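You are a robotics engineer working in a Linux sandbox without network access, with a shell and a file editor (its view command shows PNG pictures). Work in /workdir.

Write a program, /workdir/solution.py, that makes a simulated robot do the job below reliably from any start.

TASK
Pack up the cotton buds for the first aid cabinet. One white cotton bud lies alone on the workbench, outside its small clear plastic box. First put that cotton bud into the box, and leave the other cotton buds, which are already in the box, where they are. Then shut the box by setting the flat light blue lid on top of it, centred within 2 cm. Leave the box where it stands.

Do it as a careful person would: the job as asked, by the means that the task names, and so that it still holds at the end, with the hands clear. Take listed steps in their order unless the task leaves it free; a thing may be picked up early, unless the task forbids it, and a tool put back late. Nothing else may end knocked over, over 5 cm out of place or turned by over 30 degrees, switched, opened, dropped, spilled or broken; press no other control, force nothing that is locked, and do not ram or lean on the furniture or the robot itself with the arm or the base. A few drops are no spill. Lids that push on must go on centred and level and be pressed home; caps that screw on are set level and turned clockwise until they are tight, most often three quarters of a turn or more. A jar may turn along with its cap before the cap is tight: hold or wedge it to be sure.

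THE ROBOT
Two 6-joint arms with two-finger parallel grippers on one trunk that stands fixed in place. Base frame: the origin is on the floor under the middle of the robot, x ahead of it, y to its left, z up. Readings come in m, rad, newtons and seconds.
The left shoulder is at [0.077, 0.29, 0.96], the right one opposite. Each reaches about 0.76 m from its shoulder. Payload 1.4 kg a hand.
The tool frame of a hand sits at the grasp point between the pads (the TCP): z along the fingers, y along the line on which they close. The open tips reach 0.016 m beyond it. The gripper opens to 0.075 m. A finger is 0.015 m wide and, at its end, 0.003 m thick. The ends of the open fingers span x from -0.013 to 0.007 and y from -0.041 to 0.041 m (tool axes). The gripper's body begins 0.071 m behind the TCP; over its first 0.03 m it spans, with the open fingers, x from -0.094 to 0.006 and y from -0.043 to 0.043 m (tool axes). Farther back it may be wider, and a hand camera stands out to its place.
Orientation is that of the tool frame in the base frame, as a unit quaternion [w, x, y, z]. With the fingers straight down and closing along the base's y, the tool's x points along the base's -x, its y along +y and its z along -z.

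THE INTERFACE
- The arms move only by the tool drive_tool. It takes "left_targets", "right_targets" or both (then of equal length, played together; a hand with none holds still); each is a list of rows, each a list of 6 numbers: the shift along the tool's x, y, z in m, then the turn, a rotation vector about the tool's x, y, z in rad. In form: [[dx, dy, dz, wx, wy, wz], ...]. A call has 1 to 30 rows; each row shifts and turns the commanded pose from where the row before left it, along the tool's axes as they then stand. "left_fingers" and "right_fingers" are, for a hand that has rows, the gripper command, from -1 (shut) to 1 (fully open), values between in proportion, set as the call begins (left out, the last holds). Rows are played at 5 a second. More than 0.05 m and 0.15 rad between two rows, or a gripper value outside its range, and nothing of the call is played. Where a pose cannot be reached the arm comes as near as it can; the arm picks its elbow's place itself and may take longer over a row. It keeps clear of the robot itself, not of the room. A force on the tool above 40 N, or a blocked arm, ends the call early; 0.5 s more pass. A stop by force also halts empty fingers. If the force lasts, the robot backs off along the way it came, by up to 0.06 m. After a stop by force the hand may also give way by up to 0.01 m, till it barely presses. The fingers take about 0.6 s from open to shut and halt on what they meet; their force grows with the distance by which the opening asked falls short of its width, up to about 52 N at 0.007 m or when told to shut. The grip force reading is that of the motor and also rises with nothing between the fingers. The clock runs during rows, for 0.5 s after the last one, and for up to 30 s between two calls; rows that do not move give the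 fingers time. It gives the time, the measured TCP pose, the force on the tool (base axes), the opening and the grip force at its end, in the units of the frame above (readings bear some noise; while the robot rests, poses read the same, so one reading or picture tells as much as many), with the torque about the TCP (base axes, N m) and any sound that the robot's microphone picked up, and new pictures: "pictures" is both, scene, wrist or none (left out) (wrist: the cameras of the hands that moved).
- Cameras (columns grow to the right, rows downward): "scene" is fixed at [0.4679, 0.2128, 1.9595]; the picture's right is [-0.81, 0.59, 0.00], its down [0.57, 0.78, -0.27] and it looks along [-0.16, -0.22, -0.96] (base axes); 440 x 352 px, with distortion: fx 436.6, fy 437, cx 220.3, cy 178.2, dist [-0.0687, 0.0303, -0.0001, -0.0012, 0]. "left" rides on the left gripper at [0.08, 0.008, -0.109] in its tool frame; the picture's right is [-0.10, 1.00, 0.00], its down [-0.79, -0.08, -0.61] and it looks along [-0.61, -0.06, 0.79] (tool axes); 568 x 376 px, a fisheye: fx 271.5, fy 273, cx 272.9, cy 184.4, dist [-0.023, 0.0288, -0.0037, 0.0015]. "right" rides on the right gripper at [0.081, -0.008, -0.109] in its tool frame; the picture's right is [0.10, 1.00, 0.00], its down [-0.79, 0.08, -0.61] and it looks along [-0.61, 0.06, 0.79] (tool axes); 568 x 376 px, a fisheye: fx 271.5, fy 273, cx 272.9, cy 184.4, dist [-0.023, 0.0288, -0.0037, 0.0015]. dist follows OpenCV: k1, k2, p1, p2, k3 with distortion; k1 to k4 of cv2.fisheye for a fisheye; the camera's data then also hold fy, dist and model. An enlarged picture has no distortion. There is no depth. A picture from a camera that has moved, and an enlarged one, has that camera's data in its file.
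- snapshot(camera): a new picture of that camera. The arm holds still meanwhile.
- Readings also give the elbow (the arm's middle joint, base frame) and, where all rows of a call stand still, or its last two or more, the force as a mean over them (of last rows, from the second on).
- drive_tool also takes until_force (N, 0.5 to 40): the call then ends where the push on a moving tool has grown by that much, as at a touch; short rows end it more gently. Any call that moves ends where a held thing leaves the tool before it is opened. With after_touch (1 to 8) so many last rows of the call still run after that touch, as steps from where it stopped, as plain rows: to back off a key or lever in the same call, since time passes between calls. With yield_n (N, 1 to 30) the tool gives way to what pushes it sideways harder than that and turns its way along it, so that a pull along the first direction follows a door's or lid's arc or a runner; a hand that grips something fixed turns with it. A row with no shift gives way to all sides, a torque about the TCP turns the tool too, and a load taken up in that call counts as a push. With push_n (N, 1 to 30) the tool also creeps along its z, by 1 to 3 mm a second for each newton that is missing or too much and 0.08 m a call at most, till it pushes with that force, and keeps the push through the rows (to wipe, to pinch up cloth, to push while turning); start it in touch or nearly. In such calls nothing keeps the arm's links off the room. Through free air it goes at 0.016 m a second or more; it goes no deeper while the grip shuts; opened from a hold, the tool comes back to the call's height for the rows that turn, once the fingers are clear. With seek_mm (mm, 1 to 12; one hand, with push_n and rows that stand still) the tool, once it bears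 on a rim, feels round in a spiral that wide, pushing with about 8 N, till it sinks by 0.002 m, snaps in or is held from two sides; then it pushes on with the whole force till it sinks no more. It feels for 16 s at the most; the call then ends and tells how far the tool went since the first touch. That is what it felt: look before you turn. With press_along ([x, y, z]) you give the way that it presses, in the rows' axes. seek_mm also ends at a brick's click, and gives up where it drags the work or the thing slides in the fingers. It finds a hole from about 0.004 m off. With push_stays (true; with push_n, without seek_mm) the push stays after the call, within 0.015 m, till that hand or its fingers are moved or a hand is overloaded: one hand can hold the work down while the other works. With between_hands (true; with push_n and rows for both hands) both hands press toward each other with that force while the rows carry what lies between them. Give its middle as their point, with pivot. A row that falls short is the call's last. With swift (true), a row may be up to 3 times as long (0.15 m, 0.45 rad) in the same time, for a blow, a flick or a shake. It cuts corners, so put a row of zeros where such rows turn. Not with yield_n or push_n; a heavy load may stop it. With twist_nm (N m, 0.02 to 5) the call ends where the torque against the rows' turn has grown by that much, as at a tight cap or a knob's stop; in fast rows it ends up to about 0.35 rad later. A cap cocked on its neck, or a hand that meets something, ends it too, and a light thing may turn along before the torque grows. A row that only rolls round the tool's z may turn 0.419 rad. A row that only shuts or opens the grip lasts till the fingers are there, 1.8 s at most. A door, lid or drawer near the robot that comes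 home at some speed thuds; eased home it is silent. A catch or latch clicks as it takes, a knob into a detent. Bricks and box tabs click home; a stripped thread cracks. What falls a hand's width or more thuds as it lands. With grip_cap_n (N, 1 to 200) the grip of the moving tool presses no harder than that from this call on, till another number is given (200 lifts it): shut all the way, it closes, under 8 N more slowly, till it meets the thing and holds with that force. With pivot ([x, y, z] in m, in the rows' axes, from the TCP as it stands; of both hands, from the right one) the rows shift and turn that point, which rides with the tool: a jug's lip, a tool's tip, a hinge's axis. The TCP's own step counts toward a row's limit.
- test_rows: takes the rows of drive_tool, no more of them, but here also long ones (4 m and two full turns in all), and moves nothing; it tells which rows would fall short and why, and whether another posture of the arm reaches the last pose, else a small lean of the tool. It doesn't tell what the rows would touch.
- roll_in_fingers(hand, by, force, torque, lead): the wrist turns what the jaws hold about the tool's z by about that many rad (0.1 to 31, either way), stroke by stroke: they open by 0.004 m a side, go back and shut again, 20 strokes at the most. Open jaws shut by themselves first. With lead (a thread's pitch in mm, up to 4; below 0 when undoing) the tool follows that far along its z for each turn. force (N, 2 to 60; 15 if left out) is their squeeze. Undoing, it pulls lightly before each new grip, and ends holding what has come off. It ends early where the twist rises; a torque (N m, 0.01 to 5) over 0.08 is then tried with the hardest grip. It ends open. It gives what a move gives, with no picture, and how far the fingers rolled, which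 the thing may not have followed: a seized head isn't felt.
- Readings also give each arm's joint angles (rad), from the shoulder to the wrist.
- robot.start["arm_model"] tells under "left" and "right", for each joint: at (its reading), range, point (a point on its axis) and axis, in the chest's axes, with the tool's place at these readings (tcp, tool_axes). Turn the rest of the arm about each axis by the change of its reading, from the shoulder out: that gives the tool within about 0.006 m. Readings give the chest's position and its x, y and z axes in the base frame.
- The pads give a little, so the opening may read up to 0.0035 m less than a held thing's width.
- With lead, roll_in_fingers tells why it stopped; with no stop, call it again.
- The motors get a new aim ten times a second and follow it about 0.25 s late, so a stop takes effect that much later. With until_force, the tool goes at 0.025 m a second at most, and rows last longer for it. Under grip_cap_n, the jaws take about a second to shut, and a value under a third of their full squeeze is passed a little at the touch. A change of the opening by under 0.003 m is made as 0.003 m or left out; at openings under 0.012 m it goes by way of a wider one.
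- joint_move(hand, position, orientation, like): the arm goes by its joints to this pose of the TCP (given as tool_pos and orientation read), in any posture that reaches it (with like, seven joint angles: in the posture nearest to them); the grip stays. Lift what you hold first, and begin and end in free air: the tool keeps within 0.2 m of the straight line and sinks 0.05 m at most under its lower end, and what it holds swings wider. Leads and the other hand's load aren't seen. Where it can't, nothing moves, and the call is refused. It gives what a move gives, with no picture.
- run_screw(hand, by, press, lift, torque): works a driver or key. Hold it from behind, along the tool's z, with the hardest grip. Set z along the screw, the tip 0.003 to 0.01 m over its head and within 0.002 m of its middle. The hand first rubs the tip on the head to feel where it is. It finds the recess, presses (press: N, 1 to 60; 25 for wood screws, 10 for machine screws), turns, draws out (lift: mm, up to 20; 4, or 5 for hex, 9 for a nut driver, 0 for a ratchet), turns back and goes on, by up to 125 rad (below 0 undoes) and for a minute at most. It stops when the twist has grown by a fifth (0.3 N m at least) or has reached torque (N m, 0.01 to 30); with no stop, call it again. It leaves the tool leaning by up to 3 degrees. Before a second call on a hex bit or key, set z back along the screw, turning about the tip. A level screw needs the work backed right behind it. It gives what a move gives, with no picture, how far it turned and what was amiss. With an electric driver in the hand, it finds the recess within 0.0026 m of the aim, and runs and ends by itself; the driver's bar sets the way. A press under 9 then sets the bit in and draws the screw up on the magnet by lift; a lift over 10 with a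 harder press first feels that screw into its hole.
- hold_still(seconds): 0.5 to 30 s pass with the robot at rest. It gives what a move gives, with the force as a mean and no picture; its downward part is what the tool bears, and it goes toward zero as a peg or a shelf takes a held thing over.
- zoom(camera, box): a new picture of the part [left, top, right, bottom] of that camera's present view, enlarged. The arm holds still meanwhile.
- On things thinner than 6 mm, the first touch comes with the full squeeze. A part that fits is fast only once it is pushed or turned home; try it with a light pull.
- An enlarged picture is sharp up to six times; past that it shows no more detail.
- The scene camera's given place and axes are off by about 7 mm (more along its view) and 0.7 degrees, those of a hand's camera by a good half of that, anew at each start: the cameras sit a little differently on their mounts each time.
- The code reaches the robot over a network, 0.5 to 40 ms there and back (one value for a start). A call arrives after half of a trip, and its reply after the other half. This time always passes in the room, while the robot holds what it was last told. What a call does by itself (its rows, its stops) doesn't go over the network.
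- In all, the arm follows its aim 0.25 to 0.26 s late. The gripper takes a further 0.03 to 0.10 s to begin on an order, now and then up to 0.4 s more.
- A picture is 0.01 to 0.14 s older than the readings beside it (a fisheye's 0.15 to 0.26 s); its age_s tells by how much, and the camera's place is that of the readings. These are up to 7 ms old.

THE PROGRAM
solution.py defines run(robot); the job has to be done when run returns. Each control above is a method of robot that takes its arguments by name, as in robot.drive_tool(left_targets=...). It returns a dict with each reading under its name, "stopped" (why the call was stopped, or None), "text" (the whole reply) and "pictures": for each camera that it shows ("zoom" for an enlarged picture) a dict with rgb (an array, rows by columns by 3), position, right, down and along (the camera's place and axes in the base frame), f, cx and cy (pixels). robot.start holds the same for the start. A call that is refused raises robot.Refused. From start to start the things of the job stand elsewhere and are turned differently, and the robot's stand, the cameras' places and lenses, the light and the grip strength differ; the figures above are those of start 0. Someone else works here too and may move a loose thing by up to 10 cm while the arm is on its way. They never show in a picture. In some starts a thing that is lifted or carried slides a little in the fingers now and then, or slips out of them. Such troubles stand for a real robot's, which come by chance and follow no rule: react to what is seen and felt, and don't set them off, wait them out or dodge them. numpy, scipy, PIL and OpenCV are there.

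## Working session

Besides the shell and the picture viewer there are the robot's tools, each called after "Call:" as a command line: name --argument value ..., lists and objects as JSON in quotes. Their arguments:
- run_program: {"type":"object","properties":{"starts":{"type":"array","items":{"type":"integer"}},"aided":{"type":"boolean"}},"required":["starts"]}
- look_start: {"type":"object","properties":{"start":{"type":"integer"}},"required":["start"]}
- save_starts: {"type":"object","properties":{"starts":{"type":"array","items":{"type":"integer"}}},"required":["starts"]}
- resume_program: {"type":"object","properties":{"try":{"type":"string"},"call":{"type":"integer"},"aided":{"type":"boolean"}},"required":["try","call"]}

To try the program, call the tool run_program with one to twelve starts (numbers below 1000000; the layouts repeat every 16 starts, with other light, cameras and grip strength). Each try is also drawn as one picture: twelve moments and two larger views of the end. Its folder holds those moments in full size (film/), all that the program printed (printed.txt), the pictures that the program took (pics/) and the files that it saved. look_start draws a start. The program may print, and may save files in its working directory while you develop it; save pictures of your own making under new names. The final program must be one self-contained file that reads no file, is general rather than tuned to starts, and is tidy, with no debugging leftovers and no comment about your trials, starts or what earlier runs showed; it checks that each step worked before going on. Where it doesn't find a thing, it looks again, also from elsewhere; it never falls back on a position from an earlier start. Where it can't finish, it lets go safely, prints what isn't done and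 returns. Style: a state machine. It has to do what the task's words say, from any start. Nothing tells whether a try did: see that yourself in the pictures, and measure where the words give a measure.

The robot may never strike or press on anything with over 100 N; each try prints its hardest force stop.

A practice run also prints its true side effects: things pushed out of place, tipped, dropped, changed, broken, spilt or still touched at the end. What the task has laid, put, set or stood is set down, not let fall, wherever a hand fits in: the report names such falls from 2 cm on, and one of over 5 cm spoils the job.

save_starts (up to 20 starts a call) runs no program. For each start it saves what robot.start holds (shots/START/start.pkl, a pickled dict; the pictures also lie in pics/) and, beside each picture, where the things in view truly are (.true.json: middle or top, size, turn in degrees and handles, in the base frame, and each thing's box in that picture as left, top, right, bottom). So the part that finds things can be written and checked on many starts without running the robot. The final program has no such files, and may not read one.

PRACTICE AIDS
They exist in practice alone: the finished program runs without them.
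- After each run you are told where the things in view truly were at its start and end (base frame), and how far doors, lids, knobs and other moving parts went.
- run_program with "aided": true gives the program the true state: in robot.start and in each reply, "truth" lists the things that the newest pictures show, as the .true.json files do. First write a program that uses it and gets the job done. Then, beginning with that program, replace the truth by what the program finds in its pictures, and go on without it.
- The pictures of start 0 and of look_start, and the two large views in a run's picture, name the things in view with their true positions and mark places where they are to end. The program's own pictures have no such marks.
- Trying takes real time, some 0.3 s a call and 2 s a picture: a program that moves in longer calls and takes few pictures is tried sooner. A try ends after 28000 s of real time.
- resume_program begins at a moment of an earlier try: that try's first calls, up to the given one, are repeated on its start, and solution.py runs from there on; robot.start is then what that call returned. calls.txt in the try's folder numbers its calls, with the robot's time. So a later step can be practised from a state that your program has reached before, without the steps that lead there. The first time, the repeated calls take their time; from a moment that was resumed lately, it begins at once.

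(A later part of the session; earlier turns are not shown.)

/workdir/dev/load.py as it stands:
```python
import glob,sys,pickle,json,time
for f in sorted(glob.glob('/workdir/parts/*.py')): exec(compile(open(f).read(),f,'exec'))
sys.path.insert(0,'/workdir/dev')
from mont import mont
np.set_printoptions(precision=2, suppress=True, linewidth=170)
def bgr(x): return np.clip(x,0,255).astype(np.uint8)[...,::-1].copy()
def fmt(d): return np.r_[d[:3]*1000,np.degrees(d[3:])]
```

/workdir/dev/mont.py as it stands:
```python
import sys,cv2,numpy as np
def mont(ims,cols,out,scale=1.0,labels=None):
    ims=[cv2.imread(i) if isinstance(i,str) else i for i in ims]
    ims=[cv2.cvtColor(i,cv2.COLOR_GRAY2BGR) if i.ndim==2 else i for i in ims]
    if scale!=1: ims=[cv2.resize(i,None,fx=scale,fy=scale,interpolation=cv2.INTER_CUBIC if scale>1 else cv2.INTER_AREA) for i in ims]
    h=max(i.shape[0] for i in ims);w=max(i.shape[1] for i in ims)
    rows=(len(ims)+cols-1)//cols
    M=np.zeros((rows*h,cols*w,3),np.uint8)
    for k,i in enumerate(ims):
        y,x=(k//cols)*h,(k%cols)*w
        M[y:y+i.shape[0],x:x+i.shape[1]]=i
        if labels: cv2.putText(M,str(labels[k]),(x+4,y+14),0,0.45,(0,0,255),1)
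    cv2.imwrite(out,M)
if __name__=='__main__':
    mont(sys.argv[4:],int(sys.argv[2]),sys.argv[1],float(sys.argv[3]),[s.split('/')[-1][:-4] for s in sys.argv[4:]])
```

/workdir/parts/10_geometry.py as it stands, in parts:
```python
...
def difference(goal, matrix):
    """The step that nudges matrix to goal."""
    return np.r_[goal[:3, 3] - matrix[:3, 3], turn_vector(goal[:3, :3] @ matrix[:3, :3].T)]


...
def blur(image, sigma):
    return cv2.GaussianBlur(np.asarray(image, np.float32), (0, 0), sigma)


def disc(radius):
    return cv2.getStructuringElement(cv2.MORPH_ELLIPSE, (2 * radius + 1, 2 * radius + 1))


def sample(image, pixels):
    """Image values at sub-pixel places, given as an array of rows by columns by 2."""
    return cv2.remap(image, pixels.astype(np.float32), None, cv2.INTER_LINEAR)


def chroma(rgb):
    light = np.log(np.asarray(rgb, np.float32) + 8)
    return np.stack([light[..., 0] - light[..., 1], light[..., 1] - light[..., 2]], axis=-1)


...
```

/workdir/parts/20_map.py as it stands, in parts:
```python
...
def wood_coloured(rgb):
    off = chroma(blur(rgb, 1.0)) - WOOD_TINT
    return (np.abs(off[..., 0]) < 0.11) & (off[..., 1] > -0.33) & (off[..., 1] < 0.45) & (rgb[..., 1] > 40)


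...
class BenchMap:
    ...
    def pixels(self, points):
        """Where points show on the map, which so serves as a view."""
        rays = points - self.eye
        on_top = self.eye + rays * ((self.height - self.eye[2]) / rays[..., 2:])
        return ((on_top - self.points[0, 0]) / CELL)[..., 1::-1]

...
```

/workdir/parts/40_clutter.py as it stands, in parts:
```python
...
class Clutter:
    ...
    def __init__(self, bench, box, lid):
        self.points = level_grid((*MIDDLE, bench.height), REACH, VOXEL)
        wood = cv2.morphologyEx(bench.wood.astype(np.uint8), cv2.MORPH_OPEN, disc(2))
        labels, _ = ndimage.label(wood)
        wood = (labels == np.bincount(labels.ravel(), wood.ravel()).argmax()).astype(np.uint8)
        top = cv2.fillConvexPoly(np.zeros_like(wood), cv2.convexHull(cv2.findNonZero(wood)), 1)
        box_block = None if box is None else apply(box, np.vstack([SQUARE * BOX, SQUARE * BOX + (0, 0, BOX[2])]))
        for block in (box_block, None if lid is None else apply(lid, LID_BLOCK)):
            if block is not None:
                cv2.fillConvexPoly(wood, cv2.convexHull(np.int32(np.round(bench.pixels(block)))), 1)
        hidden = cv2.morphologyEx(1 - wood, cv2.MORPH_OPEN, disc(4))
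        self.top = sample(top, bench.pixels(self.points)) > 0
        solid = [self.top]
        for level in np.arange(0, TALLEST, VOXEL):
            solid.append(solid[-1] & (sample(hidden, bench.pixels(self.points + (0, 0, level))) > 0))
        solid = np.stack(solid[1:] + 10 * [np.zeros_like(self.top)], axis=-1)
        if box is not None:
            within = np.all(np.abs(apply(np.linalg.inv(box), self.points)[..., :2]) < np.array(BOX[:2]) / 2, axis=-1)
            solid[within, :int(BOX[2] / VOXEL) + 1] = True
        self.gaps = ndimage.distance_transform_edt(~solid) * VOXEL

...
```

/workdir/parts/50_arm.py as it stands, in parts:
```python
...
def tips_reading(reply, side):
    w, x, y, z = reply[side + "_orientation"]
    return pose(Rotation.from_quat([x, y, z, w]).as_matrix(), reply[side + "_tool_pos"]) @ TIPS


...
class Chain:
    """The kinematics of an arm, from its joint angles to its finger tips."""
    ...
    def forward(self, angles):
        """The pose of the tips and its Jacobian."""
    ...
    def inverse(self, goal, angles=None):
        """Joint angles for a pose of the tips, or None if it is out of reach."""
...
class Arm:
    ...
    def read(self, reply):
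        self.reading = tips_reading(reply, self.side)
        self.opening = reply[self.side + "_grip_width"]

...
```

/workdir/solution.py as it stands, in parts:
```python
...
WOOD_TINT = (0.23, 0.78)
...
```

View /workdir/v1.png

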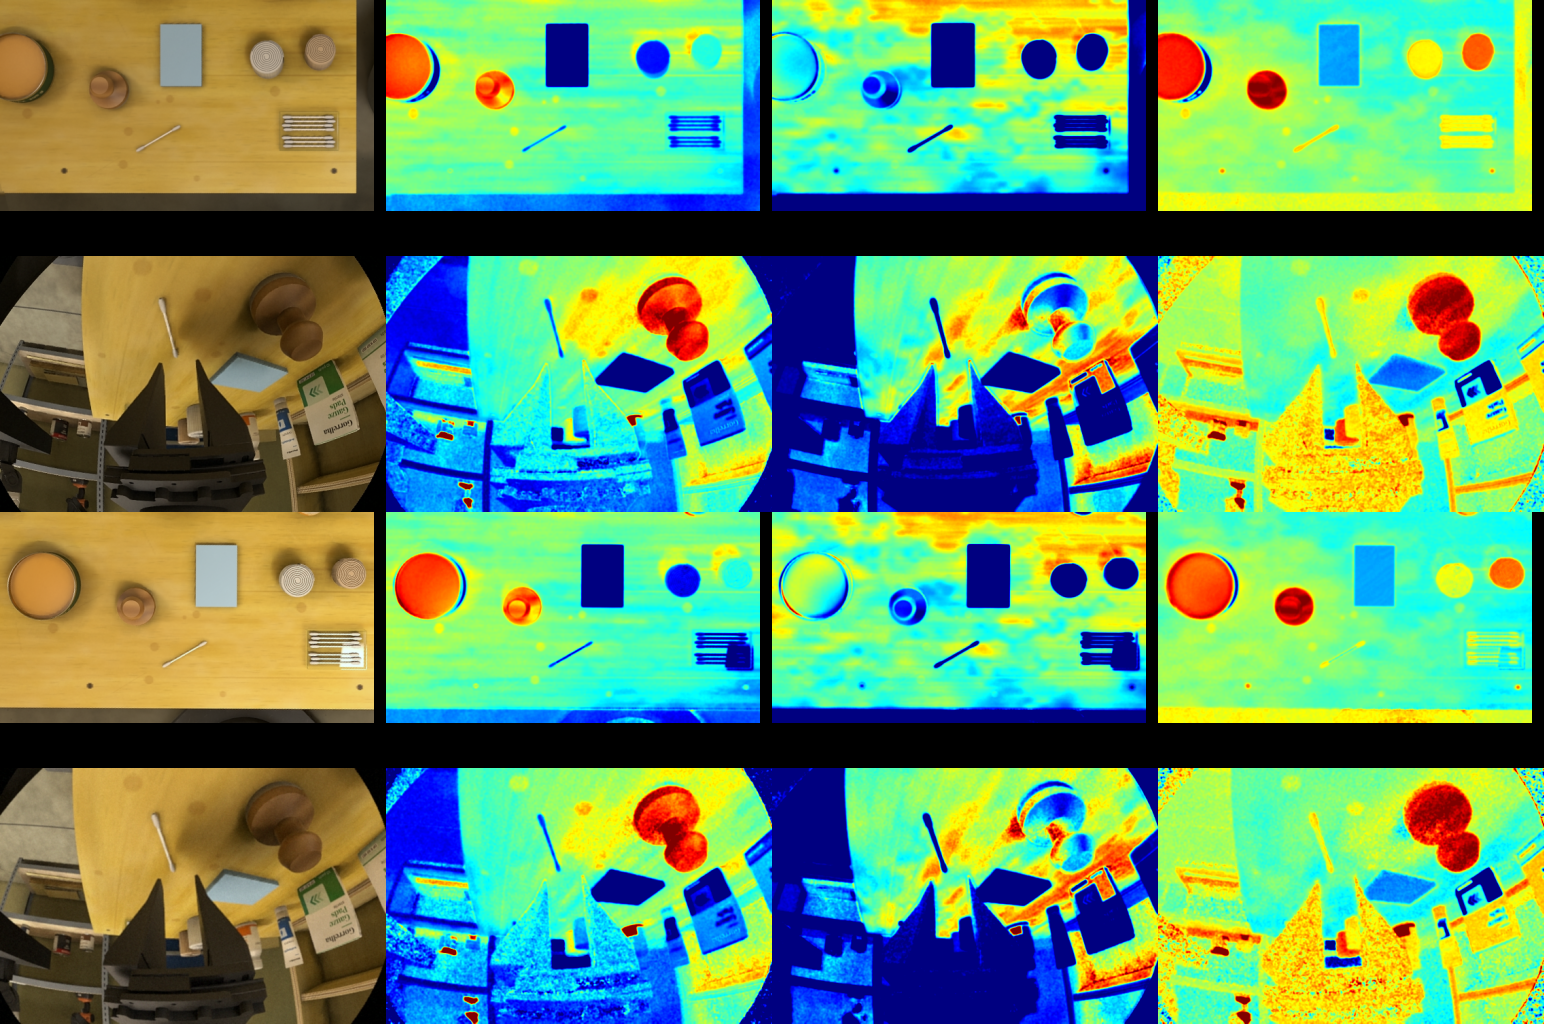

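```bash
cd /workdir; python - <<'EOF'
p='parts/20_map.py';s=open(p).read()
s=s.replace('''    off = chroma(blur(rgb, 1.0)) - WOOD_TINT
    return (np.abs(off[..., 0]) < 0.11) & (off[..., 1] > -0.33) & (off[..., 1] < 0.45) & (rgb[..., 1] > 40)''','''    red, yellow = np.moveaxis(chroma(blur(rgb, 1.0)) - WOOD_TINT, -1, 0)
    return (np.abs(red) < 0.13) & (red - 0.3 * yellow < 0.085) & (yellow > -0.33) & (yellow < 0.45) & (rgb[..., 1] > 40)''')
open(p,'w').write(s)
p='parts/40_clutter.py';s=open(p).read()
s=s.replace("self.top = sample(top, bench.pixels(self.points)) > 0","self.top = sample(cv2.erode(top, disc(8)), bench.pixels(self.points)) > 0")
open(p,'w').write(s)
EOF
cat > dev/t16.py <<'EOF'
exec(open('dev/load.py').read())
L=pickle.load(open('runs/006_start3/log.pkl','rb'));C=Chain(L[0][2],'left')
for n,k,r in L[4:40]:
    if n in('drive_tool','hold_still'):
        T=tips_reading(r,'left');q=np.array(r['left_joint angles'])[[0,1,3,4,5,6]]
        print((C.inverse(T)-q)*1000,fmt(difference(T,C.forward(q)[0])),q*1000)
EOF
python dev/t16.py
```

```text
[ 0.38  1.71 -4.14  2.87  0.84  1.7 ] [ 0.1  -0.23  0.22  0.05  0.04  0.08] [ 714.  831. 1134.  794. 1189. -771.]
[ 0.38  1.71 -4.14  2.87  0.84  1.7 ] [ 0.1  -0.23  0.22  0.05  0.04  0.08] [ 714.  831. 1134.  794. 1189. -771.]
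[ 0.54  2.01 -4.66  3.04  0.9   1.85] [ 0.1  -0.33  0.22  0.05  0.04  0.08] [ 714.  831. 1134.  794. 1189. -771.]
[ 0.53  2.18 -5.02  3.78  0.35 -1.09] [ 0.11 -0.33  0.22  0.05 -0.   -0.08] [ 714.  831. 1134.  794. 1189. -771.]
[ 0.68  2.48 -4.55  3.95  0.41 -0.93] [-0.11 -0.24 -0.09  0.09  0.04 -0.08] [ 714.  831. 1133.  794. 1189. -771.]
[ 0.68  2.48 -4.55  3.95  0.41 -0.93] [-0.11 -0.24 -0.09  0.09  0.04 -0.08] [ 714.  831. 1133.  794. 1189. -771.]
[ 0.84  2.85 -4.8   3.77  0.46 -0.78] [-0.11 -0.34 -0.19  0.09  0.04 -0.08] [ 714.  831. 1133.  794. 1189. -771.]
[ 0.86  1.53 -6.01  4.3   0.47 -0.76] [ 0.16 -0.58  0.82  0.01 -0.05 -0.08] [ 714.  833. 1133.  794. 1189. -771.]
[-0.02  1.07 -3.23  2.47  1.48  1.98] [0.25 0.06 0.26 0.07 0.02 0.13] [ 719.  857. 1114.  799. 1185. -777.]
[ 0.26  3.24 -4.95  2.03 -0.22  0.04] [ 0.28 -0.49 -0.23  0.    0.02 -0.02] [ 721.  860. 1110.  808. 1185. -777.]
[-0.05  4.25 -7.72  7.58  0.68 -0.08] [-0.    0.21 -0.24  0.18  0.15  0.01] [ 724.  862. 1122.  796. 1185. -777.]
[ 0.86  2.25 -2.82  3.54  2.99 -0.71] [-0.15  0.28 -0.58  0.23  0.   -0.02] [ 724.  860. 1122.  792. 1185. -773.]
[-0.67  3.47 -6.31  5.46 -1.51 -0.29] [ 0.11  0.02 -0.09  0.04  0.16 -0.01] [ 724.  860. 1119.  798. 1187. -775.]
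[ 0.04  2.67 -3.74  3.47 -0.21  0.19] [-0.1   0.   -0.37  0.08  0.12  0.  ] [ 723.  812. 1190.  792. 1187. -775.]
[ 1.12  1.07 -0.94 -0.59  2.51  3.06] [-0.01 -0.29 -0.29  0.08 -0.02  0.14] [ 721.  806. 1178.  796. 1185. -777.]
[ 0.82  4.01 -5.96  5.15  1.89 -0.18] [-0.04 -0.07 -0.52  0.2   0.07 -0.02] [ 721.  808. 1173.  796. 1185. -777.]
[ 0.24  2.73 -4.62  3.56  2.39  1.25] [ 0.28  0.11 -0.22  0.16  0.02  0.1 ] [ 723.  808. 1176.  794. 1185. -777.]
[-0.4   2.55 -3.07  1.46  1.49  1.  ] [ 0.48  0.17 -0.46  0.1   0.02  0.1 ] [ 721.  806. 1168.  801. 1185. -777.]
[ 0.27  0.7  -0.89 -0.47  1.9   0.52] [ 0.35 -0.06 -0.11  0.05 -0.08  0.05] [ 716.  833. 1131.  808. 1185. -780.]
[ 0.37  3.66 -8.91  5.6  -0.9  -0.38] [ 0.35 -0.76  0.6  -0.02  0.04 -0.06] [ 716.  836. 1133.  815. 1182. -782.]
[-0.08  0.55 -0.37 -1.15 -0.34  1.69] [ 0.16 -0.24 -0.09 -0.05  0.02  0.08] [ 714.  841. 1129.  810. 1182. -787.]
[ 0.48  3.34 -5.81  4.81  0.89  1.14] [-0.04 -0.13 -0.2   0.12  0.1   0.05] [ 714.  841. 1131.  806. 1182. -782.]
[-0.68  2.82 -4.59  2.97  0.11  0.78] [ 0.43  0.09 -0.18  0.05  0.07  0.08] [ 716.  841. 1134.  808. 1185. -782.]
[ 0.13  1.84 -5.43  2.59  0.22  1.01] [ 0.48 -0.5   0.58 -0.03 -0.02  0.05] [ 710.  859. 1126.  798. 1185. -787.]
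[ 0.24  4.43 -8.08  6.22  1.22  0.77] [ 0.24 -0.12 -0.16  0.15  0.09  0.05] [ 705.  859. 1126.  799. 1176. -794.]
[ 0.17  2.2  -2.95  2.57  1.89  0.72] [ 0.11  0.2  -0.41  0.14  0.03  0.06] [ 707.  859. 1127.  798. 1176. -792.]
[ 0.15  4.72 -8.21  5.74  0.4  -0.43] [ 0.33 -0.27 -0.21  0.1   0.07 -0.02] [ 707.  859. 1136.  799. 1180. -792.]
[-0.99  2.16 -2.33  2.16 -0.44  0.37] [ 0.2   0.39 -0.48  0.06  0.11  0.07] [ 709.  853. 1136.  796. 1183. -789.]
[ 1.83  3.13 -7.37  5.42  2.42  1.62] [-0.19 -0.62  0.28  0.14  0.01  0.03] [ 724.  866. 1065.  834. 1185. -775.]
[-0.54  4.19 -7.3   5.89  0.22 -0.34] [ 0.32  0.17 -0.24  0.11  0.1   0.02] [ 723.  876. 1045.  852. 1185. -775.]
[ 0.07  4.04 -5.87  3.57  0.85  0.44] [ 0.29 -0.12 -0.49  0.1   0.06  0.04] [ 723.  876. 1059.  843. 1187. -775.]
[ 0.14  0.36  0.29 -0.57  0.77  1.4 ] [-0.01  0.03 -0.27  0.03  0.02  0.08] [ 724.  876. 1063.  834. 1187. -775.]
[ 0.62  1.91 -3.49  1.73  0.88  0.64] [ 0.1  -0.34 -0.03  0.04 -0.01  0.01] [ 724.  876. 1065.  838. 1187. -775.]
[-0.51  2.57 -4.57  2.62 -0.98 -0.35] [ 0.38 -0.2   0.   -0.02  0.05 -0.01] [ 717.  808. 1175.  784. 1185. -782.]
```

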